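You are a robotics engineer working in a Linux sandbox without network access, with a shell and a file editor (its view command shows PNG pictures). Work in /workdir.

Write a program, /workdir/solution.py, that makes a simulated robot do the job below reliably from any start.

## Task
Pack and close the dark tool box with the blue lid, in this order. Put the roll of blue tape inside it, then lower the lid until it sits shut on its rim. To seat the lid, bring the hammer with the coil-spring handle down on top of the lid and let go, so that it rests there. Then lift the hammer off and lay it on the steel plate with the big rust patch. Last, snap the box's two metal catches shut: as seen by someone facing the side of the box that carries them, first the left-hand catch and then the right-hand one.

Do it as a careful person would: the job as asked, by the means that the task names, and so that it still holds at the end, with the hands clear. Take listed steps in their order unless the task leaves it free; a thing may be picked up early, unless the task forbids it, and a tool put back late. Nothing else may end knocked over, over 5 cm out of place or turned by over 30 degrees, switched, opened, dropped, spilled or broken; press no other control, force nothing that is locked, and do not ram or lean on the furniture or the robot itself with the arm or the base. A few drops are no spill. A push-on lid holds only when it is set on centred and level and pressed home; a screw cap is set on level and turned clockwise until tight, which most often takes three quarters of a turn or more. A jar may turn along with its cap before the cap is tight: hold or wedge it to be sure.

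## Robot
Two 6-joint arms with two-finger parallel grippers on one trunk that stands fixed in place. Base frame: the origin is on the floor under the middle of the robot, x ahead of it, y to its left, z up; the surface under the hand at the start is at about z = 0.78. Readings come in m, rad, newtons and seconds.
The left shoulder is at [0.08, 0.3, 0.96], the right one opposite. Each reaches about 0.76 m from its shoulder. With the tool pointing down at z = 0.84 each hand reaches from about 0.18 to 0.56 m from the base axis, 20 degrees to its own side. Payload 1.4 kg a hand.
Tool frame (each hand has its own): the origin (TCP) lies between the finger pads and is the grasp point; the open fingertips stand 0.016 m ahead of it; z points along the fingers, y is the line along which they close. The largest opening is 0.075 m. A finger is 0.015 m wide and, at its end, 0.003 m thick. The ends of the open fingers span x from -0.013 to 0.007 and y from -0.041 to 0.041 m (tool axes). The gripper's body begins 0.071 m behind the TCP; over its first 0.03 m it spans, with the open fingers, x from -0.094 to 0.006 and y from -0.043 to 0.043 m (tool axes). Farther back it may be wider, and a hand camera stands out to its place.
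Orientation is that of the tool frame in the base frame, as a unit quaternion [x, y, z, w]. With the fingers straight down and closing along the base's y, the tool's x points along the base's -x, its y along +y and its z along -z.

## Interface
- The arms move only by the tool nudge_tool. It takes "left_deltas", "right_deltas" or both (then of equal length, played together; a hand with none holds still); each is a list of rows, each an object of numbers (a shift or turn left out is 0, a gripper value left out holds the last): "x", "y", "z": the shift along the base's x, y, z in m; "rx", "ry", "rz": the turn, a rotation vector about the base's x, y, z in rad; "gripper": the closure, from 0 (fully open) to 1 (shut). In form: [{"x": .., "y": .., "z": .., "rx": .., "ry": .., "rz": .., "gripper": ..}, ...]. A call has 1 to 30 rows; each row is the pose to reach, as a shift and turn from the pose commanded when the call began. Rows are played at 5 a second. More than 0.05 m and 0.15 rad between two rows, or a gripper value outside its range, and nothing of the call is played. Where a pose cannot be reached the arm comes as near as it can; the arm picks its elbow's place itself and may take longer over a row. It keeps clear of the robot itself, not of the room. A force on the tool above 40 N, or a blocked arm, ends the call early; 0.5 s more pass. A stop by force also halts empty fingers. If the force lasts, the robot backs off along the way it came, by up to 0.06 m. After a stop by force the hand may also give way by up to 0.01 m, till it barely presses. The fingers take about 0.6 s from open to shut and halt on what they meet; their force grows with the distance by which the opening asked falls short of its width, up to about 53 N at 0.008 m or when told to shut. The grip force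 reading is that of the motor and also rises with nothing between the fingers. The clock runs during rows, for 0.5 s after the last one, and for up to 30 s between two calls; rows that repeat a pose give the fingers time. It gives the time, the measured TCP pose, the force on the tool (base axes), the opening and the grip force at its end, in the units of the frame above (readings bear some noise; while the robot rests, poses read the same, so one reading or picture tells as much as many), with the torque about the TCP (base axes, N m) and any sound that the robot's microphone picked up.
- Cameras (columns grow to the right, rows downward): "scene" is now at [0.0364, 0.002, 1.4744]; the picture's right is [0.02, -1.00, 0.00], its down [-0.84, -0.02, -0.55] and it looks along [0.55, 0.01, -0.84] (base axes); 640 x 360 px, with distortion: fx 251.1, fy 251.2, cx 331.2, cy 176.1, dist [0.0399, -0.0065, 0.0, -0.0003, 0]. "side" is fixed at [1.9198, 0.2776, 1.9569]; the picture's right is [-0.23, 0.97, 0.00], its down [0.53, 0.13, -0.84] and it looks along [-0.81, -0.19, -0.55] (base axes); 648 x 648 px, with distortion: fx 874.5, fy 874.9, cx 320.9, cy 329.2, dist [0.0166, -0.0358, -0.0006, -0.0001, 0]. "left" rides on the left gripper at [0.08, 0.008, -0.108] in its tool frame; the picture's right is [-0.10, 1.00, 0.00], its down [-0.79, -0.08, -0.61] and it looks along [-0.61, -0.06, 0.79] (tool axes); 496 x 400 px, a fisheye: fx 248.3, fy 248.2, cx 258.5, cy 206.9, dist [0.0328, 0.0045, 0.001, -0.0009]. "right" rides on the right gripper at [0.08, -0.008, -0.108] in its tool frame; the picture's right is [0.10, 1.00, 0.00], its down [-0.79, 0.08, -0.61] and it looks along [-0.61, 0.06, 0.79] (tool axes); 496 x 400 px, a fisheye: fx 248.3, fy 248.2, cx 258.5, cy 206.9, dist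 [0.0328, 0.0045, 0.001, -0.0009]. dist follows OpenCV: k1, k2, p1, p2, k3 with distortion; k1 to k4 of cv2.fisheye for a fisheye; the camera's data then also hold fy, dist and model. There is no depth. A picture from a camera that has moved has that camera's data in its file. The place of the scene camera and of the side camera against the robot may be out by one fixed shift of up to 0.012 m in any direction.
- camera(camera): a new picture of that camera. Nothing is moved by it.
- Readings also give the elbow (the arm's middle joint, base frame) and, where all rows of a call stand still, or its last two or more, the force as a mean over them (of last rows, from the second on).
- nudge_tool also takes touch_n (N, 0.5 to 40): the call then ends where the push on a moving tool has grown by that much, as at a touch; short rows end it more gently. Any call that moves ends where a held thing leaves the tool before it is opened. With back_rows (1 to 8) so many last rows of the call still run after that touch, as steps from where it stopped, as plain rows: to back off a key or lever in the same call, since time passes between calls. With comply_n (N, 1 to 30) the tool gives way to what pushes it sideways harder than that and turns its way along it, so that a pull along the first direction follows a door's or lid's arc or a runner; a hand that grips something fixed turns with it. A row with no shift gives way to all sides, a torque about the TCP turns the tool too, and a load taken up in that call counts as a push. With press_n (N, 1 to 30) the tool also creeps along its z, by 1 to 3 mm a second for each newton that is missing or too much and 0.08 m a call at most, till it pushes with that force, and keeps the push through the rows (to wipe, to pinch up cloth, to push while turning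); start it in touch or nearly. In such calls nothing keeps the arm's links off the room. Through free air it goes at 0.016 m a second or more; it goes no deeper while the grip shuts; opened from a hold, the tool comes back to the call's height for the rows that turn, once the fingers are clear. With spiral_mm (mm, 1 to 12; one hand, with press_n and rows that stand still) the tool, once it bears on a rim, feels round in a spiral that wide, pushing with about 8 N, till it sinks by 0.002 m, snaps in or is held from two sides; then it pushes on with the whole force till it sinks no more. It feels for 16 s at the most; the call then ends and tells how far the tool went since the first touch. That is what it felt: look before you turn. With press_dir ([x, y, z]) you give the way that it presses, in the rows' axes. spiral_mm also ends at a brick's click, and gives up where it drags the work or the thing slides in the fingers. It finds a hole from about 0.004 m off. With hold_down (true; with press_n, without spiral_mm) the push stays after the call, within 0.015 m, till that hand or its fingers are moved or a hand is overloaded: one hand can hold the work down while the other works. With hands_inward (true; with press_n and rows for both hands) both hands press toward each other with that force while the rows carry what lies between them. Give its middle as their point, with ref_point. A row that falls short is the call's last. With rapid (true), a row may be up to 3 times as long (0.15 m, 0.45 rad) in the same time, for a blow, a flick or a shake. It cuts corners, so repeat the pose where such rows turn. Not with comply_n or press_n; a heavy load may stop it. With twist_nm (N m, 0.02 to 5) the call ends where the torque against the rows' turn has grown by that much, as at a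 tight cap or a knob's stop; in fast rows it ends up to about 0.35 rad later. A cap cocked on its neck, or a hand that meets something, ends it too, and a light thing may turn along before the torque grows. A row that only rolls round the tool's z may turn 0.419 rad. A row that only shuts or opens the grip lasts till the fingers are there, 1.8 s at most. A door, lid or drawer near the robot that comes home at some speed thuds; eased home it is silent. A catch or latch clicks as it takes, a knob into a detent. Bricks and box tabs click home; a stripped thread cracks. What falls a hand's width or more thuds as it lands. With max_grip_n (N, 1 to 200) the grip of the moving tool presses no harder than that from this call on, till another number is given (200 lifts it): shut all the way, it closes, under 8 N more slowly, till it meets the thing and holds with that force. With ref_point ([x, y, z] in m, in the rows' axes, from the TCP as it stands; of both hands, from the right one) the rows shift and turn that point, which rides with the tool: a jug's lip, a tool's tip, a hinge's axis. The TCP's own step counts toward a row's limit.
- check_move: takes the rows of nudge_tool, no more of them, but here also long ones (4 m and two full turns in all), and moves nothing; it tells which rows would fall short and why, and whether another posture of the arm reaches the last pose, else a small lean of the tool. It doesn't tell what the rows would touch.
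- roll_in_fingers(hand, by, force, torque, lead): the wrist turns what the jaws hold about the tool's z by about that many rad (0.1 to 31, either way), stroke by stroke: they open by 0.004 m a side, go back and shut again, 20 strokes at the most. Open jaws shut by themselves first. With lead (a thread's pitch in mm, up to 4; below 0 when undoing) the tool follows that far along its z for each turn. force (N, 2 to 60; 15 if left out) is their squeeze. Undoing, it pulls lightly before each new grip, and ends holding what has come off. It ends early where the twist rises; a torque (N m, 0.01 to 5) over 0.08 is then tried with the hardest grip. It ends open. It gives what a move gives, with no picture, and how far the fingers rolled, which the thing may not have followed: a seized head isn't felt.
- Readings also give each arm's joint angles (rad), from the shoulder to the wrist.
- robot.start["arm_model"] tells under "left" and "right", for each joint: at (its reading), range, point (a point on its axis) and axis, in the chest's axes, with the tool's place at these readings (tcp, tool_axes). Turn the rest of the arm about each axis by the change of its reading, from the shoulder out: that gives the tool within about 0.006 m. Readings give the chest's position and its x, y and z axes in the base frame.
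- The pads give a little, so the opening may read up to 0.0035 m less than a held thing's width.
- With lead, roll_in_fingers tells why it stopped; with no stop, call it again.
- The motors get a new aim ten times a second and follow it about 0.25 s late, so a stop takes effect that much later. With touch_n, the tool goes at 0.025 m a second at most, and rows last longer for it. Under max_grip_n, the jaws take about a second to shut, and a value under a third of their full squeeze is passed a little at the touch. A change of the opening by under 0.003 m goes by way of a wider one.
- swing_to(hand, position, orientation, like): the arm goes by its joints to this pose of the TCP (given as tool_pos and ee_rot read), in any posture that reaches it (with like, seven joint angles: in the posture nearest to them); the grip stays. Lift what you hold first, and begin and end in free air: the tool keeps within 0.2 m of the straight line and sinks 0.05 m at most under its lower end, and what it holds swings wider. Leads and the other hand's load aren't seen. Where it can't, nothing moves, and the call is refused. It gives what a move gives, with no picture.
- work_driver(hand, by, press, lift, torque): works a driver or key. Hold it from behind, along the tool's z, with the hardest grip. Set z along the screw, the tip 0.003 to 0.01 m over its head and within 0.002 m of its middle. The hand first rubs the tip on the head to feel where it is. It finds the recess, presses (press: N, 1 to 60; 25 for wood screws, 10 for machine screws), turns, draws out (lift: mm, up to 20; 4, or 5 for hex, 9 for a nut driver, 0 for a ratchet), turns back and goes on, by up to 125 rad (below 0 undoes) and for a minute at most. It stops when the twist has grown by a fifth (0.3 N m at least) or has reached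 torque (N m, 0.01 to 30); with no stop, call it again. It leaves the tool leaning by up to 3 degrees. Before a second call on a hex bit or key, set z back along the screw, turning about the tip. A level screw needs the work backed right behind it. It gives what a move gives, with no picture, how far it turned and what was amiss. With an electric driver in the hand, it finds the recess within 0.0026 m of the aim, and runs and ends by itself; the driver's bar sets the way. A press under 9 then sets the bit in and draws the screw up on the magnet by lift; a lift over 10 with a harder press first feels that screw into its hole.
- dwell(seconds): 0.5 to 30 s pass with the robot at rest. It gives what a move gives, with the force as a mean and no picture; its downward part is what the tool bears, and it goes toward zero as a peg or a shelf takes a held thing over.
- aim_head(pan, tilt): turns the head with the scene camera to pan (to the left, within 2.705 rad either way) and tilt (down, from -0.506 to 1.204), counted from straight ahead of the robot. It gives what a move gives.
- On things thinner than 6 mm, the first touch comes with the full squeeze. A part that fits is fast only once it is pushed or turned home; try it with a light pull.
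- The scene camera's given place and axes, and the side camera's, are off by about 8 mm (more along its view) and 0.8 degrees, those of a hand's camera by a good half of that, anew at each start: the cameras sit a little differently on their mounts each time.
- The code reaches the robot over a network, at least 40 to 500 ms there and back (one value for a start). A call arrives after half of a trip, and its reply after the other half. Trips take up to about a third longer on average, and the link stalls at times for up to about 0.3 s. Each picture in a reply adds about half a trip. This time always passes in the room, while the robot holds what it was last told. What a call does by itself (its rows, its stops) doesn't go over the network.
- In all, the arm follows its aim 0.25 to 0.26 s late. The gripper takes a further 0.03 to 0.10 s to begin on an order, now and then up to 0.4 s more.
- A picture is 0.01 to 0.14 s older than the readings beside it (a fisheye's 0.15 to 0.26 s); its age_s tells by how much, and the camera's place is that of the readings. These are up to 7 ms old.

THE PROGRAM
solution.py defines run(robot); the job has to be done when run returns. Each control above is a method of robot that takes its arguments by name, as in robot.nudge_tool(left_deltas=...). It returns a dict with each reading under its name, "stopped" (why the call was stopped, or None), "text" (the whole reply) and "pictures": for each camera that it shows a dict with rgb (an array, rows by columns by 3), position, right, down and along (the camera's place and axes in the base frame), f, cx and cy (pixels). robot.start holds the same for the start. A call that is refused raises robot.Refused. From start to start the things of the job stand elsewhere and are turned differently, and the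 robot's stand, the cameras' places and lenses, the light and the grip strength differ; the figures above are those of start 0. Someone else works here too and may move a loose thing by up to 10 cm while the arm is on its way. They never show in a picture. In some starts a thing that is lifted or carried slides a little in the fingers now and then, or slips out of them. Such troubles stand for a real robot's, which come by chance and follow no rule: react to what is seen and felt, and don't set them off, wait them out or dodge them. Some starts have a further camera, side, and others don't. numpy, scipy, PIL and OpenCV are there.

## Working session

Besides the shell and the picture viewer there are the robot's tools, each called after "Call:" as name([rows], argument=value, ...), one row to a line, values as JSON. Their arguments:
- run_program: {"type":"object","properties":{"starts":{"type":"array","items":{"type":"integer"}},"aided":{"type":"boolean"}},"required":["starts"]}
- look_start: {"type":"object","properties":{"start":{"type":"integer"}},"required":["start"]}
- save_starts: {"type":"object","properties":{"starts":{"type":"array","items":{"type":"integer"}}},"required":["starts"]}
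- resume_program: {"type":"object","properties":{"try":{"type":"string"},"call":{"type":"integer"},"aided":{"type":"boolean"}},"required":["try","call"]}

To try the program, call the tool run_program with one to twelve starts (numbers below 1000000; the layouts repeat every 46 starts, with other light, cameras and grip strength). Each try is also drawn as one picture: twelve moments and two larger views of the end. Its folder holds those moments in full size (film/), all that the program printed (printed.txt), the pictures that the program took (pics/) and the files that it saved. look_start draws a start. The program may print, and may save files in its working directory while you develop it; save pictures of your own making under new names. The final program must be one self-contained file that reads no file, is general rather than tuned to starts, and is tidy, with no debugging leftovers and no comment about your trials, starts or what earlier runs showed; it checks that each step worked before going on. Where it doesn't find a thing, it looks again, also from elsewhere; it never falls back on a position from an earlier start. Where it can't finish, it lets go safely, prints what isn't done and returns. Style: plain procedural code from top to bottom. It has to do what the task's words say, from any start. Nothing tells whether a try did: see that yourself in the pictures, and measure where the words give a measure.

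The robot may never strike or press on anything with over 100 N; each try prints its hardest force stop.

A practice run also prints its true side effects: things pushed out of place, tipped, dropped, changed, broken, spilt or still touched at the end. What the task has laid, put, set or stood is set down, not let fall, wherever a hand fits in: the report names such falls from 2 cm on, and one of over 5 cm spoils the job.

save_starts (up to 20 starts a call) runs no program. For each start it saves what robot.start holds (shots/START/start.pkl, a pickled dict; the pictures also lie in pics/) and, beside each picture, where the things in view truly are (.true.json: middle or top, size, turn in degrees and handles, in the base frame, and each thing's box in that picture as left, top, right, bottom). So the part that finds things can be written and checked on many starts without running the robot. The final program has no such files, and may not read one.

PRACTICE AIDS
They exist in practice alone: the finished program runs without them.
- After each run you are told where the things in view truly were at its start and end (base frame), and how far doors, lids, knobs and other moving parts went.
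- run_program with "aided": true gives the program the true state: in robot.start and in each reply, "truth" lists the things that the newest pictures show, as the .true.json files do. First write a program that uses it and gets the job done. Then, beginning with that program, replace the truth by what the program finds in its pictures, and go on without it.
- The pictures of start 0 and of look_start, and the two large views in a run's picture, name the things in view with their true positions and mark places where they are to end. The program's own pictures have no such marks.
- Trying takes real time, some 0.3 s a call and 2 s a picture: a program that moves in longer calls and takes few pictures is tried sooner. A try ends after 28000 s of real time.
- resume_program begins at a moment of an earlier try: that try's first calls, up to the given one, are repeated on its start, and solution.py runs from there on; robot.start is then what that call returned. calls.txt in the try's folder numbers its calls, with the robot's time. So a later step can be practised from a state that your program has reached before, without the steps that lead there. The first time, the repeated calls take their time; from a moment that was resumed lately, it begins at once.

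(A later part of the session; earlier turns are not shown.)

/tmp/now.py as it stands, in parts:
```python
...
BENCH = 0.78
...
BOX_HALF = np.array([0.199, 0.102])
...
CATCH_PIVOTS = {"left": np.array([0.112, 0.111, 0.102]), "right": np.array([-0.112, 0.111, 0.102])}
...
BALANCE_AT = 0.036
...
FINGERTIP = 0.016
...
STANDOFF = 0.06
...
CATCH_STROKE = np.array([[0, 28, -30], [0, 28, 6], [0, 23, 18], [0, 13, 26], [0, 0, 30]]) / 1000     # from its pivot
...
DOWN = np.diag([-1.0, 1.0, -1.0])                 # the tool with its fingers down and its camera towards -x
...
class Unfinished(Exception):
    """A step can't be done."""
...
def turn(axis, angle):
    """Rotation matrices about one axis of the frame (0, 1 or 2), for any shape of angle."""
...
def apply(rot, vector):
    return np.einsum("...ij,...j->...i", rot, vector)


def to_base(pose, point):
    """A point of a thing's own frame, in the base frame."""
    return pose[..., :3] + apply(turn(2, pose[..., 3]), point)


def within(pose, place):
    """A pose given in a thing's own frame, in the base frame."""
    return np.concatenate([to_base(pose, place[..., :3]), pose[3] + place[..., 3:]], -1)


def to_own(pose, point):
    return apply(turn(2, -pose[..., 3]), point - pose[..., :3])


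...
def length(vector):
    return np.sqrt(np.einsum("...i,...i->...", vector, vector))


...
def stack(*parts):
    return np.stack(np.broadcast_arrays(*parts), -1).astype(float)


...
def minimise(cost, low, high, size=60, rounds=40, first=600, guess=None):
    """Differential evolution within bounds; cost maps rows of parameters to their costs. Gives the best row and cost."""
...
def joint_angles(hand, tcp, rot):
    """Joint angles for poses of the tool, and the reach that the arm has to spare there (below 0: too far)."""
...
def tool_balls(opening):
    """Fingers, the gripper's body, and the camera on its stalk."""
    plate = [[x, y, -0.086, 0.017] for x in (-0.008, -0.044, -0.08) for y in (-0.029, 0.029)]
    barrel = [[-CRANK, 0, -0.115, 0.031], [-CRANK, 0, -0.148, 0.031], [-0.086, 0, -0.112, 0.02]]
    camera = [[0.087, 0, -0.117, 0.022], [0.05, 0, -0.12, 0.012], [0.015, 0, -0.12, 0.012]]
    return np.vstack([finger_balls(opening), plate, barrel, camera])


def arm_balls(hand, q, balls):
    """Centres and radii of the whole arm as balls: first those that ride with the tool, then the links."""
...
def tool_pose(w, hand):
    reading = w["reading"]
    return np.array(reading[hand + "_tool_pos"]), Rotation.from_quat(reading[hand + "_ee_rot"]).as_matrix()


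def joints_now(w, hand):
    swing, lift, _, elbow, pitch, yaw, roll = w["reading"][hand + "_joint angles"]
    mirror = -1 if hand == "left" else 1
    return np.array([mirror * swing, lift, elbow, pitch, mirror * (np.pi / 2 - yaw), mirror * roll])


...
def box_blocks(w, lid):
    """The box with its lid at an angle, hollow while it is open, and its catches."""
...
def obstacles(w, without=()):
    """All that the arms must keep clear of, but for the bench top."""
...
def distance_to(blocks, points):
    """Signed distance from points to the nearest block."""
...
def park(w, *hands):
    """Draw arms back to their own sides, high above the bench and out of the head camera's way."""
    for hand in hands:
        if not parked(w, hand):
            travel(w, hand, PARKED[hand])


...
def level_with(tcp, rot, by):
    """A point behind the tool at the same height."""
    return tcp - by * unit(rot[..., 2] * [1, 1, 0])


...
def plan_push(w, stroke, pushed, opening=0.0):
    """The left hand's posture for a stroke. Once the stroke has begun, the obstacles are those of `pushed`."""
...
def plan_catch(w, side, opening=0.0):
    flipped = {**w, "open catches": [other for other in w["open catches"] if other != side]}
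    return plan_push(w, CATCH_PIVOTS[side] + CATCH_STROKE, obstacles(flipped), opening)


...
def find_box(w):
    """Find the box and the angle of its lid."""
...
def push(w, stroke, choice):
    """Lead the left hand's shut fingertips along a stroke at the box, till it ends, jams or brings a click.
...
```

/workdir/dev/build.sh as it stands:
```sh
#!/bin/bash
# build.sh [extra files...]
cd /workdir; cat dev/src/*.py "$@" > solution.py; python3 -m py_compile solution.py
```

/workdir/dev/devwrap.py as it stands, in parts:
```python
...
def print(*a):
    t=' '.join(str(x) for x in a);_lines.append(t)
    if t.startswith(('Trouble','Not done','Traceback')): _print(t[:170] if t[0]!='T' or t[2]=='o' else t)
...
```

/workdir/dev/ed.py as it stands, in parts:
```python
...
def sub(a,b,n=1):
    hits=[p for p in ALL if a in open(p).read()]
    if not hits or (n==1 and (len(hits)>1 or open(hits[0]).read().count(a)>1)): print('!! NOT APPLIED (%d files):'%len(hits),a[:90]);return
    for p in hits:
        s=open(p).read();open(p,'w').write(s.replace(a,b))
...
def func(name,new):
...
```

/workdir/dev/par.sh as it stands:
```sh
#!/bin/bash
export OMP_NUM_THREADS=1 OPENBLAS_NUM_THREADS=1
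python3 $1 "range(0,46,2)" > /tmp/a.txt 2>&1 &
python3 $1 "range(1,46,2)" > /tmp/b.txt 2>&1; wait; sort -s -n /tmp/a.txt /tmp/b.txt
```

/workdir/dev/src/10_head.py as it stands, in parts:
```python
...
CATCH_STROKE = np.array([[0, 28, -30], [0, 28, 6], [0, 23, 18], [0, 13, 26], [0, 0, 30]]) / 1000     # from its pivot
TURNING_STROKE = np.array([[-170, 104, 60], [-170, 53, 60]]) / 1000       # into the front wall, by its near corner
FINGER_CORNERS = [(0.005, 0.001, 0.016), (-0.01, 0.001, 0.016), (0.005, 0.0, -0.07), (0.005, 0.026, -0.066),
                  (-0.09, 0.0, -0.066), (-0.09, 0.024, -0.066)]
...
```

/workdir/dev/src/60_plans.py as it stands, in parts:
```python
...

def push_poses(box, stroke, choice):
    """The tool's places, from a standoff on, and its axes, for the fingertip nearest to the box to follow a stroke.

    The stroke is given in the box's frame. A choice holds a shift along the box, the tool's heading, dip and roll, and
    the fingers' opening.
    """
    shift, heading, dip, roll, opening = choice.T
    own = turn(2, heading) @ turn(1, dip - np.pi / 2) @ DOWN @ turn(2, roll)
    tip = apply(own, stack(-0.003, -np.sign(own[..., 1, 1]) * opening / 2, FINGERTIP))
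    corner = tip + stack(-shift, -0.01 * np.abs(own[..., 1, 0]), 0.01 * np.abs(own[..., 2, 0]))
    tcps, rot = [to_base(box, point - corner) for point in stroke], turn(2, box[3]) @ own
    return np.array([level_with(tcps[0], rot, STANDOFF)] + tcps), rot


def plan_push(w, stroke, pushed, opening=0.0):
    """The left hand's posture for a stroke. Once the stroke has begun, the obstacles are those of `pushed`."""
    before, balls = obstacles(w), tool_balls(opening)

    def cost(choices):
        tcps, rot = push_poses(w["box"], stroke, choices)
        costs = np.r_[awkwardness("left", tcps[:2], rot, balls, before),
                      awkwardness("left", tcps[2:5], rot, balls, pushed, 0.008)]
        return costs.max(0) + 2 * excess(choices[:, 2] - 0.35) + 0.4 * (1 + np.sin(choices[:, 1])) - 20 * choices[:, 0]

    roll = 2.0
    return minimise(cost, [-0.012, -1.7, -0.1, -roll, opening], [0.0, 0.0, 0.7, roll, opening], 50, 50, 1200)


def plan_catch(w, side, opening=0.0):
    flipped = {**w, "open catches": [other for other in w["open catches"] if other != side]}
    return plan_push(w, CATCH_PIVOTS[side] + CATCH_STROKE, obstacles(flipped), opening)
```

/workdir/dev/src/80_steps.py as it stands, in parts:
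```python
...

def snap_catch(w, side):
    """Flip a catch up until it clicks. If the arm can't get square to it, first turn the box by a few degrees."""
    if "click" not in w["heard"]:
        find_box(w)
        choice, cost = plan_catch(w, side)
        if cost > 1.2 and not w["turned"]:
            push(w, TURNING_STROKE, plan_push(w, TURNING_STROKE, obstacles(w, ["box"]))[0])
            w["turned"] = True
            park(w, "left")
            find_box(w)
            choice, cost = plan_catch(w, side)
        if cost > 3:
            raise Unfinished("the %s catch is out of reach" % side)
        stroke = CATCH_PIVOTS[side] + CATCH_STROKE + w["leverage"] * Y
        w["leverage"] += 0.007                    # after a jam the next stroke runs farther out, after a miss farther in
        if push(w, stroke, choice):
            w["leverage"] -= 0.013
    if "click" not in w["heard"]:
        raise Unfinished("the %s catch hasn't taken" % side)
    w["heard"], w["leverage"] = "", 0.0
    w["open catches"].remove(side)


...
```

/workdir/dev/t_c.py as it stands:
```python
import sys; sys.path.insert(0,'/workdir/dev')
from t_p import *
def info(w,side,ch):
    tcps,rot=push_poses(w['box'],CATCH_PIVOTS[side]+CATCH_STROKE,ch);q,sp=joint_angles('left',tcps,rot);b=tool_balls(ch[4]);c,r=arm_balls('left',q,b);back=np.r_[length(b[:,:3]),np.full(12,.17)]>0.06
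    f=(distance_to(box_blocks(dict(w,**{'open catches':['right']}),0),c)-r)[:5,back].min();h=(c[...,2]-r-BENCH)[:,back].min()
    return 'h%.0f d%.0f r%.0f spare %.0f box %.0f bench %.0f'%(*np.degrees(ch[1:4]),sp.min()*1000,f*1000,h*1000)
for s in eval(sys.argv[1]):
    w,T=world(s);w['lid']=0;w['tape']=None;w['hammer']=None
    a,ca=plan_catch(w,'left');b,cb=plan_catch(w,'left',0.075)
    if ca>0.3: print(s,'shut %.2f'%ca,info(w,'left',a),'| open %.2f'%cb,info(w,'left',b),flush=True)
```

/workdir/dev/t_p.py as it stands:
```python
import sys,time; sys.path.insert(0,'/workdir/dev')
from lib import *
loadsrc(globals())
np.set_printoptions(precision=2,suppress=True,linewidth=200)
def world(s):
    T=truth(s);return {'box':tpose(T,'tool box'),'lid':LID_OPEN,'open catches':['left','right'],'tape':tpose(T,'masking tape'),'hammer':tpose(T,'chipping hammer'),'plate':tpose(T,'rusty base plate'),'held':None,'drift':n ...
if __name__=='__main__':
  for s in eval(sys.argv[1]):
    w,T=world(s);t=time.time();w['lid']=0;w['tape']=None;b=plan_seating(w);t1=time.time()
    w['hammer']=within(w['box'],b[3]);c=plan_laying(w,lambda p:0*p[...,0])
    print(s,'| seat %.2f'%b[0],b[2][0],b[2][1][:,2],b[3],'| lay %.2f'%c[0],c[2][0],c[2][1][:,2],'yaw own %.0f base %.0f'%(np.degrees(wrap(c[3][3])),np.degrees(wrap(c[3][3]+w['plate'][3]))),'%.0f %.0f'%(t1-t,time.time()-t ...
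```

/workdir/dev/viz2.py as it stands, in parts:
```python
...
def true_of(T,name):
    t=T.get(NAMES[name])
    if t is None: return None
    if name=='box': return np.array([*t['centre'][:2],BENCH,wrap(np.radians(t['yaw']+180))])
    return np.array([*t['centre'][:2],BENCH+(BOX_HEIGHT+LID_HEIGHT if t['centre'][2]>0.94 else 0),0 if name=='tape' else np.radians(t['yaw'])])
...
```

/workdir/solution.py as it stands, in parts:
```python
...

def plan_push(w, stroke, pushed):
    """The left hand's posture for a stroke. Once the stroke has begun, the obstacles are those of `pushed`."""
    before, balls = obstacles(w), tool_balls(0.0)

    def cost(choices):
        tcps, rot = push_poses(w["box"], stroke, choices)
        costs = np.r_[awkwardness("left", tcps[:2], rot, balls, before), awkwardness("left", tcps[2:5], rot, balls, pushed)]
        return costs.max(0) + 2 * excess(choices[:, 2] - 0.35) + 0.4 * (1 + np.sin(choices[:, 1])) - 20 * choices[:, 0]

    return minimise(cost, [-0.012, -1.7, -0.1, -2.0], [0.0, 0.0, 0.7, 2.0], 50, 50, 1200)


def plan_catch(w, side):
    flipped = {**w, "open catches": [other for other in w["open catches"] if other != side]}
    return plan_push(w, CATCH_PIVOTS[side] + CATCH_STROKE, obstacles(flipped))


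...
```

```bash
cd /workdir && cat > /tmp/e1.py <<'EOF'
exec(open('/workdir/dev/ed.py').read())
func('push_poses','''
def push_poses(box, stroke, choice):
    """The tool's places, from a standoff on, and its axes, for the foremost corner of its fingertips to follow a stroke.

    The stroke is given in the box's frame. A choice holds a shift along the box, and the tool's heading, dip and roll.
    """
    shift, heading, dip, roll = choice.T
    own = turn(2, heading) @ turn(1, dip - np.pi / 2) @ DOWN @ turn(2, roll)
    corner = apply(own, np.array([-0.003, 0, FINGERTIP])) - stack(shift, 0.01 * np.abs(own[..., 1, 0]), 0)
    tcps, rot = [to_base(box, point - corner) for point in stroke], turn(2, box[3]) @ own
    return np.array([level_with(tcps[0], rot, STANDOFF)] + tcps), rot
''')
sub('def plan_push(w, stroke, pushed, opening=0.0):','def plan_push(w, stroke, pushed):')
sub('obstacles(w), tool_balls(opening)\n','obstacles(w), tool_balls(0.0)\n')
sub('''    roll = 2.0
    return minimise(cost, [-0.012, -1.7, -0.1, -roll, opening], [0.0, 0.0, 0.7, roll, opening], 50, 50, 1200)''','''    return minimise(cost, [-0.012, -1.7, -0.1, -2.0], [0.0, 0.0, 0.7, 2.0], 50, 50, 1200)''')
sub('def plan_catch(w, side, opening=0.0):','def plan_catch(w, side):')
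sub('obstacles(flipped), opening)','obstacles(flipped))')
EOF
python3 /tmp/e1.py; sed -i 's/tool_balls(ch\[4\])/tool_balls(0.0)/' dev/t_c.py; ls runs/014_start22; cat dev/t_flap.py; cat dev/t_strokes.py; grep -h "push calls\|plan_catch" runs/014_*/dev.txt | head -70
```

```text
calls.txt
dev.txt
film
film.png
log.pkl
notes.pkl
pics
printed.txt
solution.py
"t_flap.py run from to: fingertip corner (true box frame, from the pivot), force, flap and lid angles"
import sys; sys.path.insert(0,'/workdir/dev')
from viz2 import *
log=pickle.load(open('/workdir/runs/'+sys.argv[1]+'/log.pkl','rb'));a,b=int(sys.argv[2]),int(sys.argv[3]);side=sys.argv[4] if len(sys.argv)>4 else 'left';T={}
for i,(n,k,r) in enumerate(log):
    for t in r.get('truth',[]): T[t['name']]=t
    if a<=i<=b and 'left_deltas' in k:
        box=true_of(T,'box');tcp,R=tool_pose({'reading':r},'left');t=to_own(box,tcp+R@[-0.003,0,0.016])-CATCH_PIVOTS[side];t[1]-=0.01*abs(R[:,0]@turn(2,box[3])[:,1])
        d=k['left_deltas'][-1];c=T[side+' tool box catch'];l=T['tool box lid']
        print(i,'d',np.round([d.get(x,0)*1000 for x in 'xyz']).astype(int),'tip',np.round(t*1000).astype(int),'F',r['left_contact_force'],'flap',c['now'],'box',np.round(box[:2]*1000),'%.1f'%np.degrees(box[3]),'lid',l['now'],r.get('heard',''))
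import sys; sys.path.insert(0,'/workdir/dev')
from viz2 import *
for path in sys.argv[1:]:
    log=pickle.load(open(path+'/log.pkl','rb'))
    L=[(i,d,w,p,T) for i,d,w,p,T in looks(path) if d and d[0]=='sight' and d[1]=='box' and p['name']=='left' and w['plate'] is not None]
    for a,d,w,p,T in L[:4]:
        box=replay(w,p,'box');side=w['open catches'][0];o=[]
        if box is None: continue
        for i in range(a+1,len(log)):
            nm,k,r=log[i]
            if 'left_deltas' not in k or len(k['left_deltas'])>14: break
            tcp,R=tool_pose({'reading':r},'left');t=to_own(box,tcp+R@[-0.003,0,0.016])-CATCH_PIVOTS[side];t[1]-=0.01*abs(R[:,0]@turn(2,box[3])[:,1])
            if t[1]<0.04 or 'click' in r.get('heard',''): o.append('%d,%d'%(t[1]*1000,t[2]*1000)+('!' if 'click' in r.get('heard','') else '')+('X' if r['stopped'] else ''))
            if 'click' in r.get('heard',''): break
        print(path.split('start')[1],side[0],' '.join(o))
   plan_catch 0s 0.13 [ 0.    -1.13   0.349 -1.571]
   #130 t304 push calls 18 heard click end False stroke y 0.139
   plan_catch 0s 0.09 [-0.    -1.401  0.35  -1.571]
   #147 t329 push calls 16 heard click end False stroke y 0.139
   plan_catch 0s 0.14 [-0.    -1.253  0.267  1.371]
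   #128 t322 push calls 18 heard click end False stroke y 0.139
   plan_catch 0s 0.09 [ 0.    -1.399  0.35  -1.571]
   #146 t354 push calls 17 heard click end False stroke y 0.139
   plan_catch 0s 3.72 [-0.012 -0.314  0.167  0.521]
   #159 t387 push calls 15 heard  end True stroke y 0.104
   plan_catch 0s 0.65 [-0.009 -0.727  0.123  1.462]
   #181 t430 push calls 20 heard  end True stroke y 0.139
   plan_catch 0s 0.61 [-0.007 -0.727  0.125  1.46 ]
   #206 t478 push calls 23 heard thud end True stroke y 0.133
   plan_catch 0s 0.60 [-0.006 -0.728  0.127  1.459]
   #232 t528 push calls 24 heard thudthud end True stroke y 0.127
   plan_catch 0s 0.55 [-0.004 -0.728  0.123  1.462]
   #257 t578 push calls 23 heard thudthudclick end False stroke y 0.121
   plan_catch 0s 0.13 [-0.    -1.105  0.35  -1.571]
   #275 t610 push calls 17 heard click end False stroke y 0.139
   plan_catch 0s 0.18 [-0.    -1.066  0.289  1.571]
   #133 t294 push calls 18 heard click end False stroke y 0.139
   plan_catch 0s 0.09 [ 0.    -1.387  0.35  -1.571]
   #150 t322 push calls 16 heard click end False stroke y 0.139
   plan_catch 0s 0.12 [ 0.    -1.302  0.283  1.24 ]
   #126 t348 push calls 17 heard click end False stroke y 0.139
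   plan_catch 0s 0.09 [-0.    -1.399  0.35  -1.571]
   #143 t381 push calls 16 heard click end False stroke y 0.139
   plan_catch 0s 0.14 [-0.    -1.24   0.265  1.383]
   #143 t340 push calls 17 heard click end False stroke y 0.139
   plan_catch 0s 0.09 [ 0.    -1.398  0.35  -1.571]
   #160 t370 push calls 16 heard click end False stroke y 0.139
   plan_catch 0s 0.19 [-0.    -1.039  0.282  1.571]
   #128 t300 push calls 18 heard click end False stroke y 0.139
   plan_catch 0s 0.09 [ 0.    -1.387  0.35  -1.571]
   #146 t329 push calls 17 heard click end False stroke y 0.139
   plan_catch 0s 0.13 [ 0.    -1.299  0.301  1.539]
   #146 t373 push calls 23 heard click end False stroke y 0.139
   plan_catch 0s 0.09 [ 0.    -1.4    0.35  -1.571]
   #164 t406 push calls 17 heard click end False stroke y 0.139
   plan_catch 0s 0.11 [ 0.    -1.269  0.35  -1.571]
   #142 t331 push calls 19 heard click end False stroke y 0.139
   plan_catch 0s 0.09 [ 0.    -1.4    0.35  -1.571]
   #160 t358 push calls 17 heard click end False stroke y 0.139
   plan_catch 0s 0.10 [-0.    -1.254  0.35  -1.571]
   #131 t327 push calls 17 heard click end False stroke y 0.139
   plan_catch 0s 0.09 [-0.    -1.399  0.35  -1.571]
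   #147 t354 push calls 15 heard click end False stroke y 0.139
   plan_catch 0s 0.13 [-0.    -1.116  0.35  -1.571]
   #127 t322 push calls 17 heard click end False stroke y 0.139
   plan_catch 0s 0.09 [-0.    -1.4    0.35  -1.571]
   #144 t350 push calls 16 heard click end False stroke y 0.139
   plan_catch 0s 0.14 [ 0.    -1.254  0.293  1.532]
   #132 t337 push calls 20 heard click end False stroke y 0.139
   plan_catch 0s 0.09 [-0.    -1.398  0.35  -1.571]
   #149 t369 push calls 16 heard click end False stroke y 0.139
```

```bash
cd /workdir && python3 dev/t_flap.py 014_start121 144 182; echo; python3 dev/t_flap.py 014_start121 238 258
```

```text
145 d [0 0 0] tip [-685  169  130] F [-0.5, 2.2, 0.5] flap 90.0 box [660.  56.] -20.0 lid -0.0 
146 d [ 303 -225 -180] tip [-314   47  -39] F [-8.3, -6.1, 3.0] flap 90.0 box [660.  56.] -20.0 lid -0.0 
148 d [ 8 -6  8] tip [-307   43  -34] F [-5.0, -3.6, 0.8] flap 90.0 box [660.  56.] -20.0 lid -0.0 
149 d [  7 -12   3] tip [-296   34  -37] F [2.7, 3.7, -1.1] flap 90.0 box [660.  56.] -20.0 lid -0.0 
150 d [  3 -12   6] tip [-288   24  -32] F [5.9, 3.9, -1.1] flap 90.0 box [660.  56.] -20.0 lid -0.0 
151 d [  3 -13   1] tip [-280   12  -28] F [5.1, 3.2, -2.0] flap 90.0 box [660.  56.] -20.0 lid -0.0 
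152 d [  4 -11  -2] tip [-273    3  -31] F [2.7, 2.4, -1.5] flap 90.0 box [660.  56.] -20.0 lid -0.0 
153 d [  1 -13   0] tip [-268   -6  -31] F [8.1, 6.0, -2.5] flap 90.0 box [660.  56.] -20.0 lid -0.0 
154 d [ -6 -15   0] tip [-264   -7  -33] F [9.3, 8.1, -3.4] flap 90.0 box [659.  54.] -20.0 lid -0.0 
155 d [ -7 -10   2] tip [-263   -6  -33] F [4.8, 5.3, -0.3] flap 90.0 box [657.  49.] -18.0 lid -0.0 
156 d [ -6 -13   2] tip [-262   -5  -32] F [4.0, 4.6, -2.8] flap 90.0 box [654.  38.] -15.0 lid -0.0 
157 d [ -3 -16   1] tip [-262   -6  -33] F [5.9, 5.6, -2.4] flap 90.0 box [655.  27.] -12.0 lid -0.0 
158 d [-6 71  0] tip [-283   51  -17] F [1.6, -0.3, 0.0] flap 90.0 box [655.  27.] -12.0 lid -0.0 
159 d [  3  12 -15] tip [-281   64  -29] F [-1.0, -1.5, 1.3] flap 90.0 box [655.  27.] -12.0 lid -0.0 
160 d [-305  266  162] tip [-638  281  117] F [3.7, 2.9, 1.5] flap 90.0 box [655.  27.] -12.0 lid -0.0 
162 d [0 0 0] tip [-638  280  117] F [2.5, 1.7, 1.1] flap 90.0 box [655.  27.] -12.0 lid -0.0 
163 d [ 531 -306 -159] tip [-53  71 -23] F [-2.4, 0.7, 0.9] flap 90.0 box [655.  27.] -12.0 lid -0.0 
165 d [ 11  -8 -23] tip [-41  68 -44] F [-6.9, 0.5, 2.7] flap 90.0 box [655.  27.] -12.0 lid -0.0 
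166 d [  5 -13  -2] tip [-35  54 -45] F [-5.5, 1.0, 2.1] flap 90.0 box [655.  27.] -12.0 lid -0.0 
167 d [10 -8  0] tip [-23  47 -45] F [-8.7, 0.9, 3.0] flap 90.0 box [655.  27.] -12.0 lid -0.0 
168 d [ 6 -9 -1] tip [-14  39 -45] F [-7.3, 0.9, 2.8] flap 90.0 box [655.  27.] -12.0 lid -0.0 
169 d [  7 -10  -1] tip [ -3  32 -43] F [10.0, -0.2, -2.3] flap 90.0 box [655.  27.] -12.0 lid -0.0 
170 d [ 3 -9 -1] tip [ -4  23 -73] F [-2.8, 0.6, 0.1] flap 90.0 box [655.  27.] -12.0 lid -0.0 
171 d [ 6 -1 29] tip [  3  24 -37] F [3.3, 0.1, -1.6] flap 90.0 box [655.  27.] -12.0 lid -0.0 
172 d [-1  0 11] tip [  0  24 -35] F [3.2, 0.1, -5.2] flap 90.0 box [655.  27.] -12.0 lid -0.0 
173 d [ 2 -1 15] tip [  3  24 -20] F [6.0, -1.2, -2.8] flap 82.7 box [655.  27.] -12.0 lid -0.0 
174 d [-1 -1 12] tip [  0  23 -14] F [7.3, -0.1, -5.3] flap 72.7 box [655.  27.] -12.0 lid -0.0 
175 d [ 2 -3 12] tip [ 5 22 -2] F [13.7, -0.2, -5.0] flap 44.8 box [655.  27.] -12.0 lid -0.0 
176 d [-6 -9  9] tip [ 1 20 13] F [-8.1, 2.8, -1.0] flap 32.2 box [655.  27.] -12.0 lid -0.0 
177 d [ -2 -12  -2] tip [ 4 19 20] F [-6.6, 3.8, -0.8] flap 21.4 box [655.  26.] -12.0 lid -0.0 
178 d [ -5 -10  -9] tip [ 3 18 21] F [-4.4, 4.9, 0.8] flap 21.2 box [655.  26.] -12.0 lid -0.0 
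179 d [ -5 -15  -8] tip [ 1 20 22] F [2.7, 4.4, 0.5] flap 21.2 box [652.  10.] -13.0 lid -0.0 
180 d [-23  65   0] tip [-37  50   3] F [9.5, 0.0, -3.3] flap 21.2 box [651.   9.] -12.0 lid -0.0 
181 d [10 26 19] tip [-33  74  15] F [-1.4, -0.3, -2.0] flap 21.2 box [651.   9.] -12.0 lid -0.0 
182 d [-547  322  121] tip [-637  302  140] F [2.8, 3.1, 3.4] flap 21.2 box [651.   9.] -12.0 lid -0.0 

238 d [ 10  -9 -20] tip [-36  48 -44] F [-13.3, 3.1, 4.8] flap 18.1 box [644. -41.] -12.0 lid -0.0 
239 d [  7 -11  -2] tip [-29  39 -45] F [-8.3, 2.1, 2.1] flap 18.1 box [644. -41.] -12.0 lid -0.0 
240 d [  9 -11  -1] tip [-19  31 -47] F [-14.2, 3.2, 5.7] flap 18.1 box [644. -41.] -12.0 lid -0.0 
241 d [  7 -11   0] tip [ -8  21 -46] F [2.9, 0.9, -1.2] flap 18.1 box [644. -41.] -12.0 lid -0.0 
242 d [ 6 -9 -1] tip [  0  13 -44] F [-11.5, 3.2, 5.7] flap 18.1 box [644. -41.] -12.0 lid -0.0 
243 d [ 5 -8  0] tip [ -1  13 -77] F [0.5, 0.6, 0.3] flap 18.1 box [644. -41.] -13.0 lid -0.0 
244 d [ 2 -2 30] tip [  6  15 -30] F [1.0, 0.6, -1.7] flap 18.1 box [644. -42.] -13.0 lid -0.0 
245 d [-3 -5 10] tip [  4  14 -20] F [-12.8, 4.6, 1.0] flap 18.1 box [644. -42.] -13.0 lid -0.0 
246 d [ 0 -6 12] tip [  2  14 -28] F [8.0, 1.9, -5.6] flap 18.1 box [644. -44.] -13.0 lid 0.2 
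247 d [ 2 -3 13] tip [  4  14 -32] F [-4.5, 3.8, -1.3] flap 18.1 box [644. -44.] -13.0 lid 1.0 
248 d [ 0 -3 12] tip [  7  15 -21] F [8.3, 1.8, -6.1] flap 18.1 box [644. -44.] -13.0 lid 1.0 
249 d [-3 -4 13] tip [  3  14 -22] F [-11.6, 6.1, -3.9] flap 18.1 box [644. -45.] -13.0 lid 1.1 
250 d [ 0 -3 14] tip [ 6 11 -2] F [0.2, 3.2, -6.2] flap 18.1 box [643. -47.] -13.0 lid 5.5 
251 d [-3 -8  8] tip [ 5 11 -1] F [-9.0, 5.5, -2.0] flap 18.1 box [642. -54.] -13.0 lid 6.5 
252 d [-2 -6 11] tip [ 2 13  2] F [-6.2, 6.4, -6.0] flap 18.1 box [642. -55.] -13.0 lid 6.6 
253 d [ 0 -7  8] tip [ 3 14 14] F [7.5, 1.6, -6.8] flap 17.8 box [642. -63.] -14.0 lid 10.6 
254 d [-6 -9 -1] tip [ 1  6 44] F [-10.8, 7.0, -1.1] flap 0.1 box [641. -65.] -14.0 lid 15.7 click
255 d [-22  66   0] tip [-40  30  59] F [4.1, -1.6, -2.5] flap 0.1 box [640. -65.] -14.0 lid 3.1 
256 d [ 12  32 -15] tip [-36  64  62] F [-3.0, 0.4, 0.4] flap 0.1 box [640. -65.] -14.0 lid 3.1 
257 d [  0   1 -18] tip [-35  66  54] F [-1.9, 0.4, 1.8] flap 0.1 box [640. -65.] -14.0 lid 3.1 
```

```bash
cd /workdir && cat > dev/t_c2.py <<'EOF'
import sys; sys.path.insert(0,'/workdir/dev')
from t_p import *
exec(open('/workdir/dev/t_c.py').read().split('for s in')[0])
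for s in eval(sys.argv[1]):
  for deg,pull in ((0,0),(4,0),(6,0),(8,0),(9.5,0),(0,.02),(0,.035),(4,.025),(6,.025)):
    w,T=world(s);w['lid']=0;w['tape']=None;w['hammer']=None;b0=w['box'].copy()
    p=to_base(w['box'],0.2*X);a=np.radians(deg);w['box']=np.r_[p+turn(2,a)@(w['box'][:3]-p),w['box'][3]+a]
    w['box'][:3]=to_base(w['box'],-pull*X)
    a,c=plan_catch(w,'left')
    print(s,deg,pull,'moved %.0f'%(1000*length(w['box'][:2]-b0[:2])),'| %.2f %s'%(c,info(w,'left',a)),flush=True)
EOF
python3 dev/t_c2.py "[29,2,43,31]"
```

```text
29 0 0 moved 0 | 3.03 h-17 d12 r22 spare 12 box -6 bench -4
29 4 0 moved 14 | 1.65 h-41 d7 r62 spare 6 box 8 bench 23
29 6 0 moved 21 | 1.01 h-43 d5 r58 spare 11 box 13 bench 15
29 8 0 moved 28 | 0.61 h-46 d7 r70 spare 12 box 16 bench 36
29 9.5 0 moved 33 | 0.46 h-46 d7 r70 spare 12 box 17 bench 35
29 0 0.02 moved 20 | 1.74 h-18 d19 r6 spare 10 box 5 bench 8
29 0 0.035 moved 35 | 1.01 h-28 d19 r20 spare 10 box 10 bench 13
29 4 0.025 moved 29 | 0.55 h-46 d7 r70 spare 12 box 16 bench 37
29 6 0.025 moved 33 | 0.41 h-47 d8 r70 spare 16 box 18 bench 38
2 0 0 moved 0 | 1.34 h-42 d5 r58 spare 8 box 12 bench 14
2 4 0 moved 14 | 0.57 h-47 d6 r68 spare 12 box 17 bench 29
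2 6 0 moved 21 | 0.44 h-48 d7 r68 spare 11 box 20 bench 32
2 8 0 moved 28 | 0.38 h-54 d6 r90 spare 12 box 23 bench 37
2 9.5 0 moved 33 | 0.33 h-55 d8 r90 spare 14 box 26 bench 40
2 0 0.02 moved 20 | 0.49 h-46 d6 r68 spare 12 box 17 bench 32
2 0 0.035 moved 35 | 0.36 h-50 d9 r70 spare 17 box 23 bench 40
2 4 0.025 moved 29 | 0.31 h-55 d8 r90 spare 18 box 25 bench 41
2 6 0.025 moved 33 | 0.27 h-56 d10 r90 spare 24 box 28 bench 44
43 0 0 moved 0 | 0.48 h-47 d5 r67 spare 8 box 18 bench 27
43 4 0 moved 14 | 0.34 h-56 d8 r90 spare 8 box 28 bench 40
43 6 0 moved 21 | 0.30 h-58 d9 r90 spare 11 box 31 bench 42
43 8 0 moved 28 | 0.27 h-59 d10 r90 spare 13 box 33 bench 45
43 9.5 0 moved 33 | 0.25 h-60 d11 r90 spare 14 box 34 bench 47
43 0 0.02 moved 20 | 0.30 h-56 d9 r90 spare 16 box 28 bench 42
43 0 0.035 moved 35 | 0.24 h-58 d12 r90 spare 25 box 31 bench 48
43 4 0.025 moved 29 | 0.22 h-59 d13 r90 spare 24 box 33 bench 50
43 6 0.025 moved 33 | 0.21 h-60 d15 r90 spare 25 box 34 bench 53
31 0 0 moved 0 | 0.32 h-52 d9 r71 spare 20 box 24 bench 42
31 4 0 moved 14 | 0.24 h-56 d11 r90 spare 31 box 28 bench 45
31 6 0 moved 21 | 0.22 h-57 d13 r90 spare 37 box 30 bench 49
31 8 0 moved 28 | 0.20 h-58 d15 r90 spare 41 box 31 bench 53
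31 9.5 0 moved 33 | 0.19 h-59 d16 r90 spare 44 box 32 bench 56
31 0 0.02 moved 20 | 0.25 h-54 d10 r73 spare 32 box 27 bench 48
31 0 0.035 moved 35 | 0.22 h-57 d11 r87 spare 42 box 28 bench 46
31 4 0.025 moved 29 | 0.19 h-58 d14 r87 spare 48 box 30 bench 51
31 6 0.025 moved 33 | 0.18 h-59 d15 r86 spare 54 box 33 bench 54
```

```bash
cd /workdir && cat > dev/t_c3.py <<'EOF'
import sys; sys.path.insert(0,'/workdir/dev')
from t_p import *
def info(w,stroke,ch,pushed):
    tcps,rot=push_poses(w['box'],stroke,ch);q,sp=joint_angles('left',tcps,rot);b=tool_balls(0.0);c,r=arm_balls('left',q,b);back=np.r_[length(b[:,:3]),np.full(12,.17)]>0.06
    f=(distance_to(box_blocks(dict(w,**{'open catches':['right']}),0),c)-r)[:5,back].min();h=(c[...,2]-r-BENCH)[:,back].min()
    return 'h%.0f d%.0f r%.0f spare %.0f box %.0f bench %.0f'%(*np.degrees(ch[1:4]),sp.min()*1000,f*1000,h*1000)
A=np.array([[0,30,-30],[0,30,0],[0,28,10],[0,26,18]])/1000
B=np.array([[0,60,33],[0,40,33],[0,25,33],[0,13,33],[0,0,33]])/1000
for s in eval(sys.argv[1]):
  for deg in (0,4,8):
    w,T=world(s);w['lid']=0;w['tape']=None;w['hammer']=None;b0=w['box'].copy()
    p=to_base(w['box'],0.2*X);a=np.radians(deg);w['box']=np.r_[p+turn(2,a)@(w['box'][:3]-p),w['box'][3]+a]
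    fl={**w,'open catches':['right']};o=[]
    for st,ww in ((A,w),(B,fl)):
        st=CATCH_PIVOTS['left']+st;a,c=min((plan_push(ww,st,obstacles(fl)) for _ in range(3)),key=lambda r:r[1]);o.append('| %.2f %s'%(c,info(w,st,a,0)))
    print(s,deg,*o,flush=True)
EOF
python3 dev/t_c3.py "[29,2,43]"
```

```text
29 0 | 3.03 h-15 d13 r18 spare 12 box -4 bench -4 | 1.93 h-23 d7 r26 spare 1 box 5 bench 48
29 4 | 1.20 h-38 d9 r58 spare 9 box 12 bench 23 | 0.77 h-26 d2 r15 spare 11 box 15 bench 30
29 8 | 0.47 h-43 d5 r86 spare 12 box 16 bench 36 | 0.50 h-33 d5 r19 spare 12 box 26 bench 39
2 0 | 0.86 h-40 d6 r59 spare 12 box 15 bench 18 | 0.76 h-28 d0 r16 spare 11 box 18 bench 28
2 4 | 0.46 h-44 d6 r87 spare 12 box 17 bench 38 | 0.49 h-46 d3 r70 spare 10 box 18 bench 87
2 8 | 0.33 h-50 d10 r89 spare 18 box 28 bench 44 | 0.34 h-53 d2 r66 spare 11 box 31 bench 82
43 0 | 0.39 h-48 d9 r87 spare 12 box 25 bench 42 | 0.44 h-48 d2 r68 spare 8 box 21 bench 84
43 4 | 0.31 h-51 d12 r90 spare 20 box 30 bench 47 | 0.32 h-56 d3 r65 spare 8 box 36 bench 81
43 8 | 0.26 h-55 d13 r90 spare 26 box 36 bench 50 | 0.25 h-62 d5 r92 spare 11 box 40 bench 95
```

```bash
cd /workdir && cat > /tmp/t1.py <<'EOF'
import sys; sys.path.insert(0,'/workdir/dev')
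from viz2 import *
log=pickle.load(open('/workdir/runs/014_start121/log.pkl','rb'))
for i in range(165,181):
    n,k,r=log[i]
    if 'left_deltas' not in k: continue
    w={'reading':r};tcp,R=tool_pose(w,'left');q=joints_now(w,'left');qq,sp=joint_angles('left',tcp,R);d=k['left_deltas'][-1]
    print(i,len(k['left_deltas']),np.round([d[x]*1000 for x in 'xyz']),np.round([d[x]*57.3 for x in('rx','ry','rz')],1),'tcp',np.round(tcp*1000),'head %.0f dip %.0f'%(np.degrees(np.arctan2(R[1,2],R[0,2])),-np.degrees(np.arcsin(R[2,2]))),'q',np.round(q,2),'sp %.0f'%(sp*1000),r['left_wrist_torque'])
print(log[170][2]['text'][:600])
EOF
python3 /tmp/t1.py
```

```text
165 4 [ 11.  -8. -23.] [ 0.1  0.  -2.1] tcp [757. 209. 840.] head -55 dip 6 q [ 0.03  1.38  0.98 -0.58 -0.99  1.64] sp 34 [0.03, 0.0, 0.04]
166 4 [  5. -13.  -2.] [ 0.2  0.6 -0. ] tcp [760. 194. 838.] head -56 dip 7 q [ 0.01  1.4   0.93 -0.54 -0.98  1.65] sp 30 [0.0, 0.0, -0.03]
167 4 [10. -8. -0.] [-0.1  0.2  0.9] tcp [770. 185. 839.] head -55 dip 7 q [-0.01  1.45  0.82 -0.5  -0.95  1.64] sp 22 [0.02, -0.04, -0.05]
168 4 [ 6. -9. -1.] [-0.2  0.4  0.1] tcp [777. 176. 839.] head -55 dip 7 q [-0.03  1.49  0.73 -0.44 -0.92  1.63] sp 15 [0.0, -0.04, -0.03]
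169 4 [  7. -10.  -1.] [-0.2 -0.1 -0.2] tcp [786. 166. 841.] head -55 dip 6 q [-0.04  1.59  0.54 -0.37 -0.91  1.61] sp 6 [-0.02, 0.12, -0.06]
170 3 [ 3. -9. -1.] [ 0.3  0.4 -0.1] tcp [784. 158. 811.] head -56 dip 9 q [-0.05  1.67  0.42 -0.26 -0.9   1.62] sp 2 [-0.02, 0.06, -0.01]
171 5 [ 6. -1. 29.] [-0.2 -3.7 -0. ] tcp [790. 157. 847.] head -55 dip 6 q [-0.05  1.64  0.42 -0.3  -0.9   1.62] sp 2 [0.01, 0.09, -0.05]
172 4 [-1.  0. 11.] [0.1 1.1 0. ] tcp [788. 158. 849.] head -55 dip 7 q [-0.05  1.57  0.52 -0.33 -0.9   1.62] sp 5 [0.02, -0.08, 0.0]
173 4 [ 2. -1. 15.] [ 0.   0.1 -0. ] tcp [790. 157. 864.] head -55 dip 7 q [-0.06  1.55  0.5  -0.28 -0.9   1.62] sp 4 [0.03, 0.02, -0.02]
174 4 [-1. -1. 12.] [-0.  -0.2 -0.1] tcp [787. 157. 870.] head -55 dip 7 q [-0.06  1.49  0.59 -0.3  -0.9   1.62] sp 8 [0.03, -0.15, -0.01]
175 4 [ 2. -3. 12.] [-0.1 -0.7 -0.1] tcp [792. 155. 882.] head -55 dip 7 q [-0.06  1.53  0.47 -0.22 -0.9   1.61] sp 3 [-0.05, 0.05, -0.06]
176 4 [-6. -9.  9.] [ 0.1 -0.4  0.1] tcp [787. 153. 897.] head -54 dip 7 q [-0.06  1.42  0.66 -0.33 -0.88  1.61] sp 11 [-0.05, -0.12, -0.21]
177 4 [ -2. -12.  -2.] [-0.1  0.9 -0.8] tcp [790. 151. 904.] head -55 dip 7 q [-0.07  1.44  0.59 -0.27 -0.88  1.61] sp 8 [0.02, -0.17, -0.32]
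178 4 [ -5. -10.  -9.] [-0.   0.5 -0.6] tcp [790. 151. 905.] head -54 dip 6 q [-0.07  1.42  0.62 -0.3  -0.87  1.62] sp 9 [0.01, -0.02, -0.54]
179 4 [ -5. -15.  -8.] [-0.1  1.1 -0.7] tcp [786. 134. 905.] head -54 dip 6 q [-0.1   1.41  0.66 -0.35 -0.85  1.6 ] sp 12 [0.0, 0.21, -0.43]
180 6 [-23.  65.   0.] [ 0.3  1.6 -0.8] tcp [754. 173. 886.] head -58 dip 8 q [-0.02  1.25  1.   -0.43 -0.98  1.64] sp 37 [0.01, 0.0, 0.09]
time: 411.6
left_tool_pos: [0.7837, 0.1579, 0.8108]
left_ee_rot: [0.708, 0.283, 0.141, 0.632]
left_contact_force: [-2.8, 0.6, 0.1]
left_wrist_torque: [-0.02, 0.06, -0.01]
left_width: 0.0001
left_finger_force: 45.9
left_joint angles: [0.054, 1.672, 0.0, 0.419, -0.257, 0.672, -1.618]
left_elbow: [0.3444, 0.2817, 0.9329]
right_tool_pos: [0.2176, -0.5147, 1.0269]
right_ee_rot: [0.45, 0.865, -0.11, 0.191]
right_contact_force: [0.0, -0.8, -0.1]
right_wrist_torque: [-0.04, -0.03, 0.03]
right_width: 0.0274
right_finger_force: 0.0
right_joint angles: [-0.922, -0.246, 0.0, 1.871, 1.075, 1.606, 0.03]
rig
```

```bash
cd /workdir && cat > /tmp/e2.py <<'EOF'
exec(open('/workdir/dev/ed.py').read())
sub('''TURNING_STROKE = np.array([[-170, 104, 60], [-170, 53, 60]]) / 1000       # into the front wall, by its near corner
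''','''TURNING_SPOT = np.array([-0.17, 0.104, 0.06])     # pushed in here, by its near corner, the box turns about its far end
''')
sub('''obstacles(flipped))''','''obstacles(flipped))


def plan_turning(w, side):
    """The least angle, of a few degrees, by which the box must be turned for the left hand to get at a catch with ease."""
    far_end = BOX_HALF[0] * X
    for angle in np.radians([0, 4, 7, 10]):
        turned = within(w["box"], np.r_[far_end - turn(2, angle) @ far_end, angle])
        if plan_catch({**w, "box": turned}, side)[1] < 0.35:
            break
    return angle
''')
func('snap_catch','''
def turn_box(w, angle):
    """Push the box round by a small angle, so that its catches face the left arm better."""
    stroke = np.array([TURNING_SPOT, TURNING_SPOT - angle * (BOX_HALF[0] - TURNING_SPOT[0]) * Y])
    push(w, stroke, plan_push(w, stroke, obstacles(w, ["box"]))[0])
    w["turned"] = True
    park(w, "left")
    find_box(w)


def snap_catch(w, side):
    """Flip a catch up until it clicks. If the arm can't get square to it, first turn the box a little."""
    if "click" not in w["heard"]:
        find_box(w)
        angle = 0 if w["turned"] else plan_turning(w, side)
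        if angle > 0:
            turn_box(w, angle)
        choice, cost = plan_catch(w, side)
        if cost > 3:
            raise Unfinished("the %s catch is out of reach" % side)
        stroke = CATCH_PIVOTS[side] + CATCH_STROKE + w["leverage"] * Y
        w["leverage"] += 0.007                    # after a jam the next stroke runs farther out, after a miss farther in
        if push(w, stroke, choice):
            w["leverage"] -= 0.013
    if "click" not in w["heard"]:
        raise Unfinished("the %s catch hasn't taken" % side)
    w["heard"], w["leverage"] = "", 0.0
    w["open catches"].remove(side)
''')
EOF
python3 /tmp/e2.py; cat > dev/t_end.py <<'EOF'
"t_end.py rundirs: true displacement of the box, place of hammer on plate, tape in box, at the end"
import sys; sys.path.insert(0,'/workdir/dev')
from viz2 import *
for path in sys.argv[1:]:
    log=pickle.load(open(path+'/log.pkl','rb'));T={};b0=None;last=None;ev=[]
    for i,(n,k,r) in enumerate(log):
        for t in r.get('truth',[]): T[t['name']]=t
        b=true_of(T,'box')
        if b0 is None: b0=last=b
        if length(b[:2]-last[:2])>0.003: ev.append('#%d:%.0f'%(i,1000*length(b[:2]-b0[:2])));last=b
    h=true_of(T,'hammer');p=true_of(T,'plate')
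    print(path.split('start')[1],'box %.0f mm %.0f deg'%(1000*length(b[:2]-b0[:2]),np.degrees(b[3]-b0[3])),'balance on plate',np.round(1000*to_own(p,to_base(h,BALANCE_AT*X))[:2]),'lid',T['tool box lid']['now'],*ev[:12])
EOF
python3 dev/t_end.py runs/014_*; cat > /tmp/t2.py <<'EOF'
import sys; sys.path.insert(0,'/workdir/dev')
from t_p import *
for s in eval(sys.argv[1]):
    w,T=world(s);w['lid']=0;w['tape']=None;w['hammer']=None
    a=plan_turning(w,'left')
    if a>0:
        print(s,np.degrees(a),w['box'])
        for n,t in T.items():
            if 'centre' in t and 'tool box' not in n: print('    ',n,np.round(to_own(w['box'],np.array(t['centre']))[:2],2),t.get('size'))
EOF
dev/par.sh /tmp/t2.py >/dev/null; cat /tmp/a.txt /tmp/b.txt
```

```text
11 box 1 mm 0 deg balance on plate [8. 0.] lid -0.0
12 box 0 mm 0 deg balance on plate [22.  2.] lid -0.0
121 box 118 mm 6 deg balance on plate [-4. -4.] lid 3.1 #41:7 #45:1 #46:4 #155:4 #156:14 #157:25 #179:42 #202:55 #203:64 #227:79 #228:85 #229:93
13 box 3 mm 0 deg balance on plate [-36.   6.] lid -0.0
14 box 1 mm 0 deg balance on plate [14. 20.] lid -0.0
15 box 0 mm 0 deg balance on plate [25.  4.] lid -0.0
17 box 1 mm 0 deg balance on plate [7. 9.] lid -0.0
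18 box 13 mm -3 deg balance on plate [7. 8.] lid -0.0 #55:4 #56:11 #162:13
21 box 6 mm 1 deg balance on plate [-4. 14.] lid -0.0 #77:3 #158:6
22 box 1 mm 0 deg balance on plate [4. 6.] lid -0.0
23 box 1 mm 0 deg balance on plate [-9. -1.] lid -0.0
24 box 0 mm 0 deg balance on plate [-16.  -1.] lid -0.0
2 10.0 [ 0.64 -0.09  0.78 -0.22]
     masking tape [-0.31  0.04] [0.112, 0.112, 0.025]
     chipping hammer [-0.26  0.29] [0.284, 0.132, 0.029]
     rusty base plate [-0.06 -0.32] [0.16, 0.12, 0.008]
     fine grinding disc [-0.26  0.52] [0.115, 0.115, 0.018]
     small bolt [-0.36  0.58] [0.011, 0.01, 0.029]
     tube offcut [-0.02 -0.5 ] [0.035, 0.025, 0.025]
     wire brush [-0.12  0.58] [0.266, 0.03, 0.04]
     fibre sanding disc [-0.28  0.68] [0.125, 0.125, 0.002]
     flat file [-0.05  0.6 ] [0.365, 0.029, 0.029]
29 10.0 [ 0.65  0.05  0.78 -0.36]
     masking tape [-0.33 -0.1 ] [0.112, 0.112, 0.025]
     chipping hammer [-0.29  0.21] [0.284, 0.132, 0.029]
     rusty base plate [-0.09 -0.34] [0.16, 0.12, 0.008]
     tube offcut [ 0.05 -0.54] [0.035, 0.025, 0.025]
     fine grinding disc [-0.33  0.43] [0.115, 0.115, 0.018]
     small bolt [-0.47  0.46] [0.011, 0.01, 0.029]
     offcut tin [ 0.15 -0.71] [0.124, 0.124, 0.11]
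     coarse grinding disc [0.05 0.32] [0.115, 0.115, 0.018]
     wire brush [-0.19  0.51] [0.266, 0.03, 0.04]
43 4.0 [ 0.67 -0.12  0.78  0.  ]
     masking tape [-0.31  0.17] [0.112, 0.112, 0.025]
     chipping hammer [-0.05  0.27] [0.284, 0.132, 0.029]
     rusty base plate [-0.16 -0.36] [0.16, 0.12, 0.008]
     fine grinding disc [-0.12  0.54] [0.115, 0.115, 0.018]
     small bolt [-0.24  0.62] [0.011, 0.01, 0.029]
     fibre sanding disc [-0.1  0.7] [0.125, 0.125, 0.002]
     wire brush [0.03 0.57] [0.266, 0.03, 0.04]
     tube offcut [-0.11 -0.5 ] [0.035, 0.025, 0.025]
     flat file [0.11 0.58] [0.365, 0.029, 0.029]
```

```bash
cd /workdir && dev/build.sh dev/devwrap.py && echo ok
```

```text
ok
```

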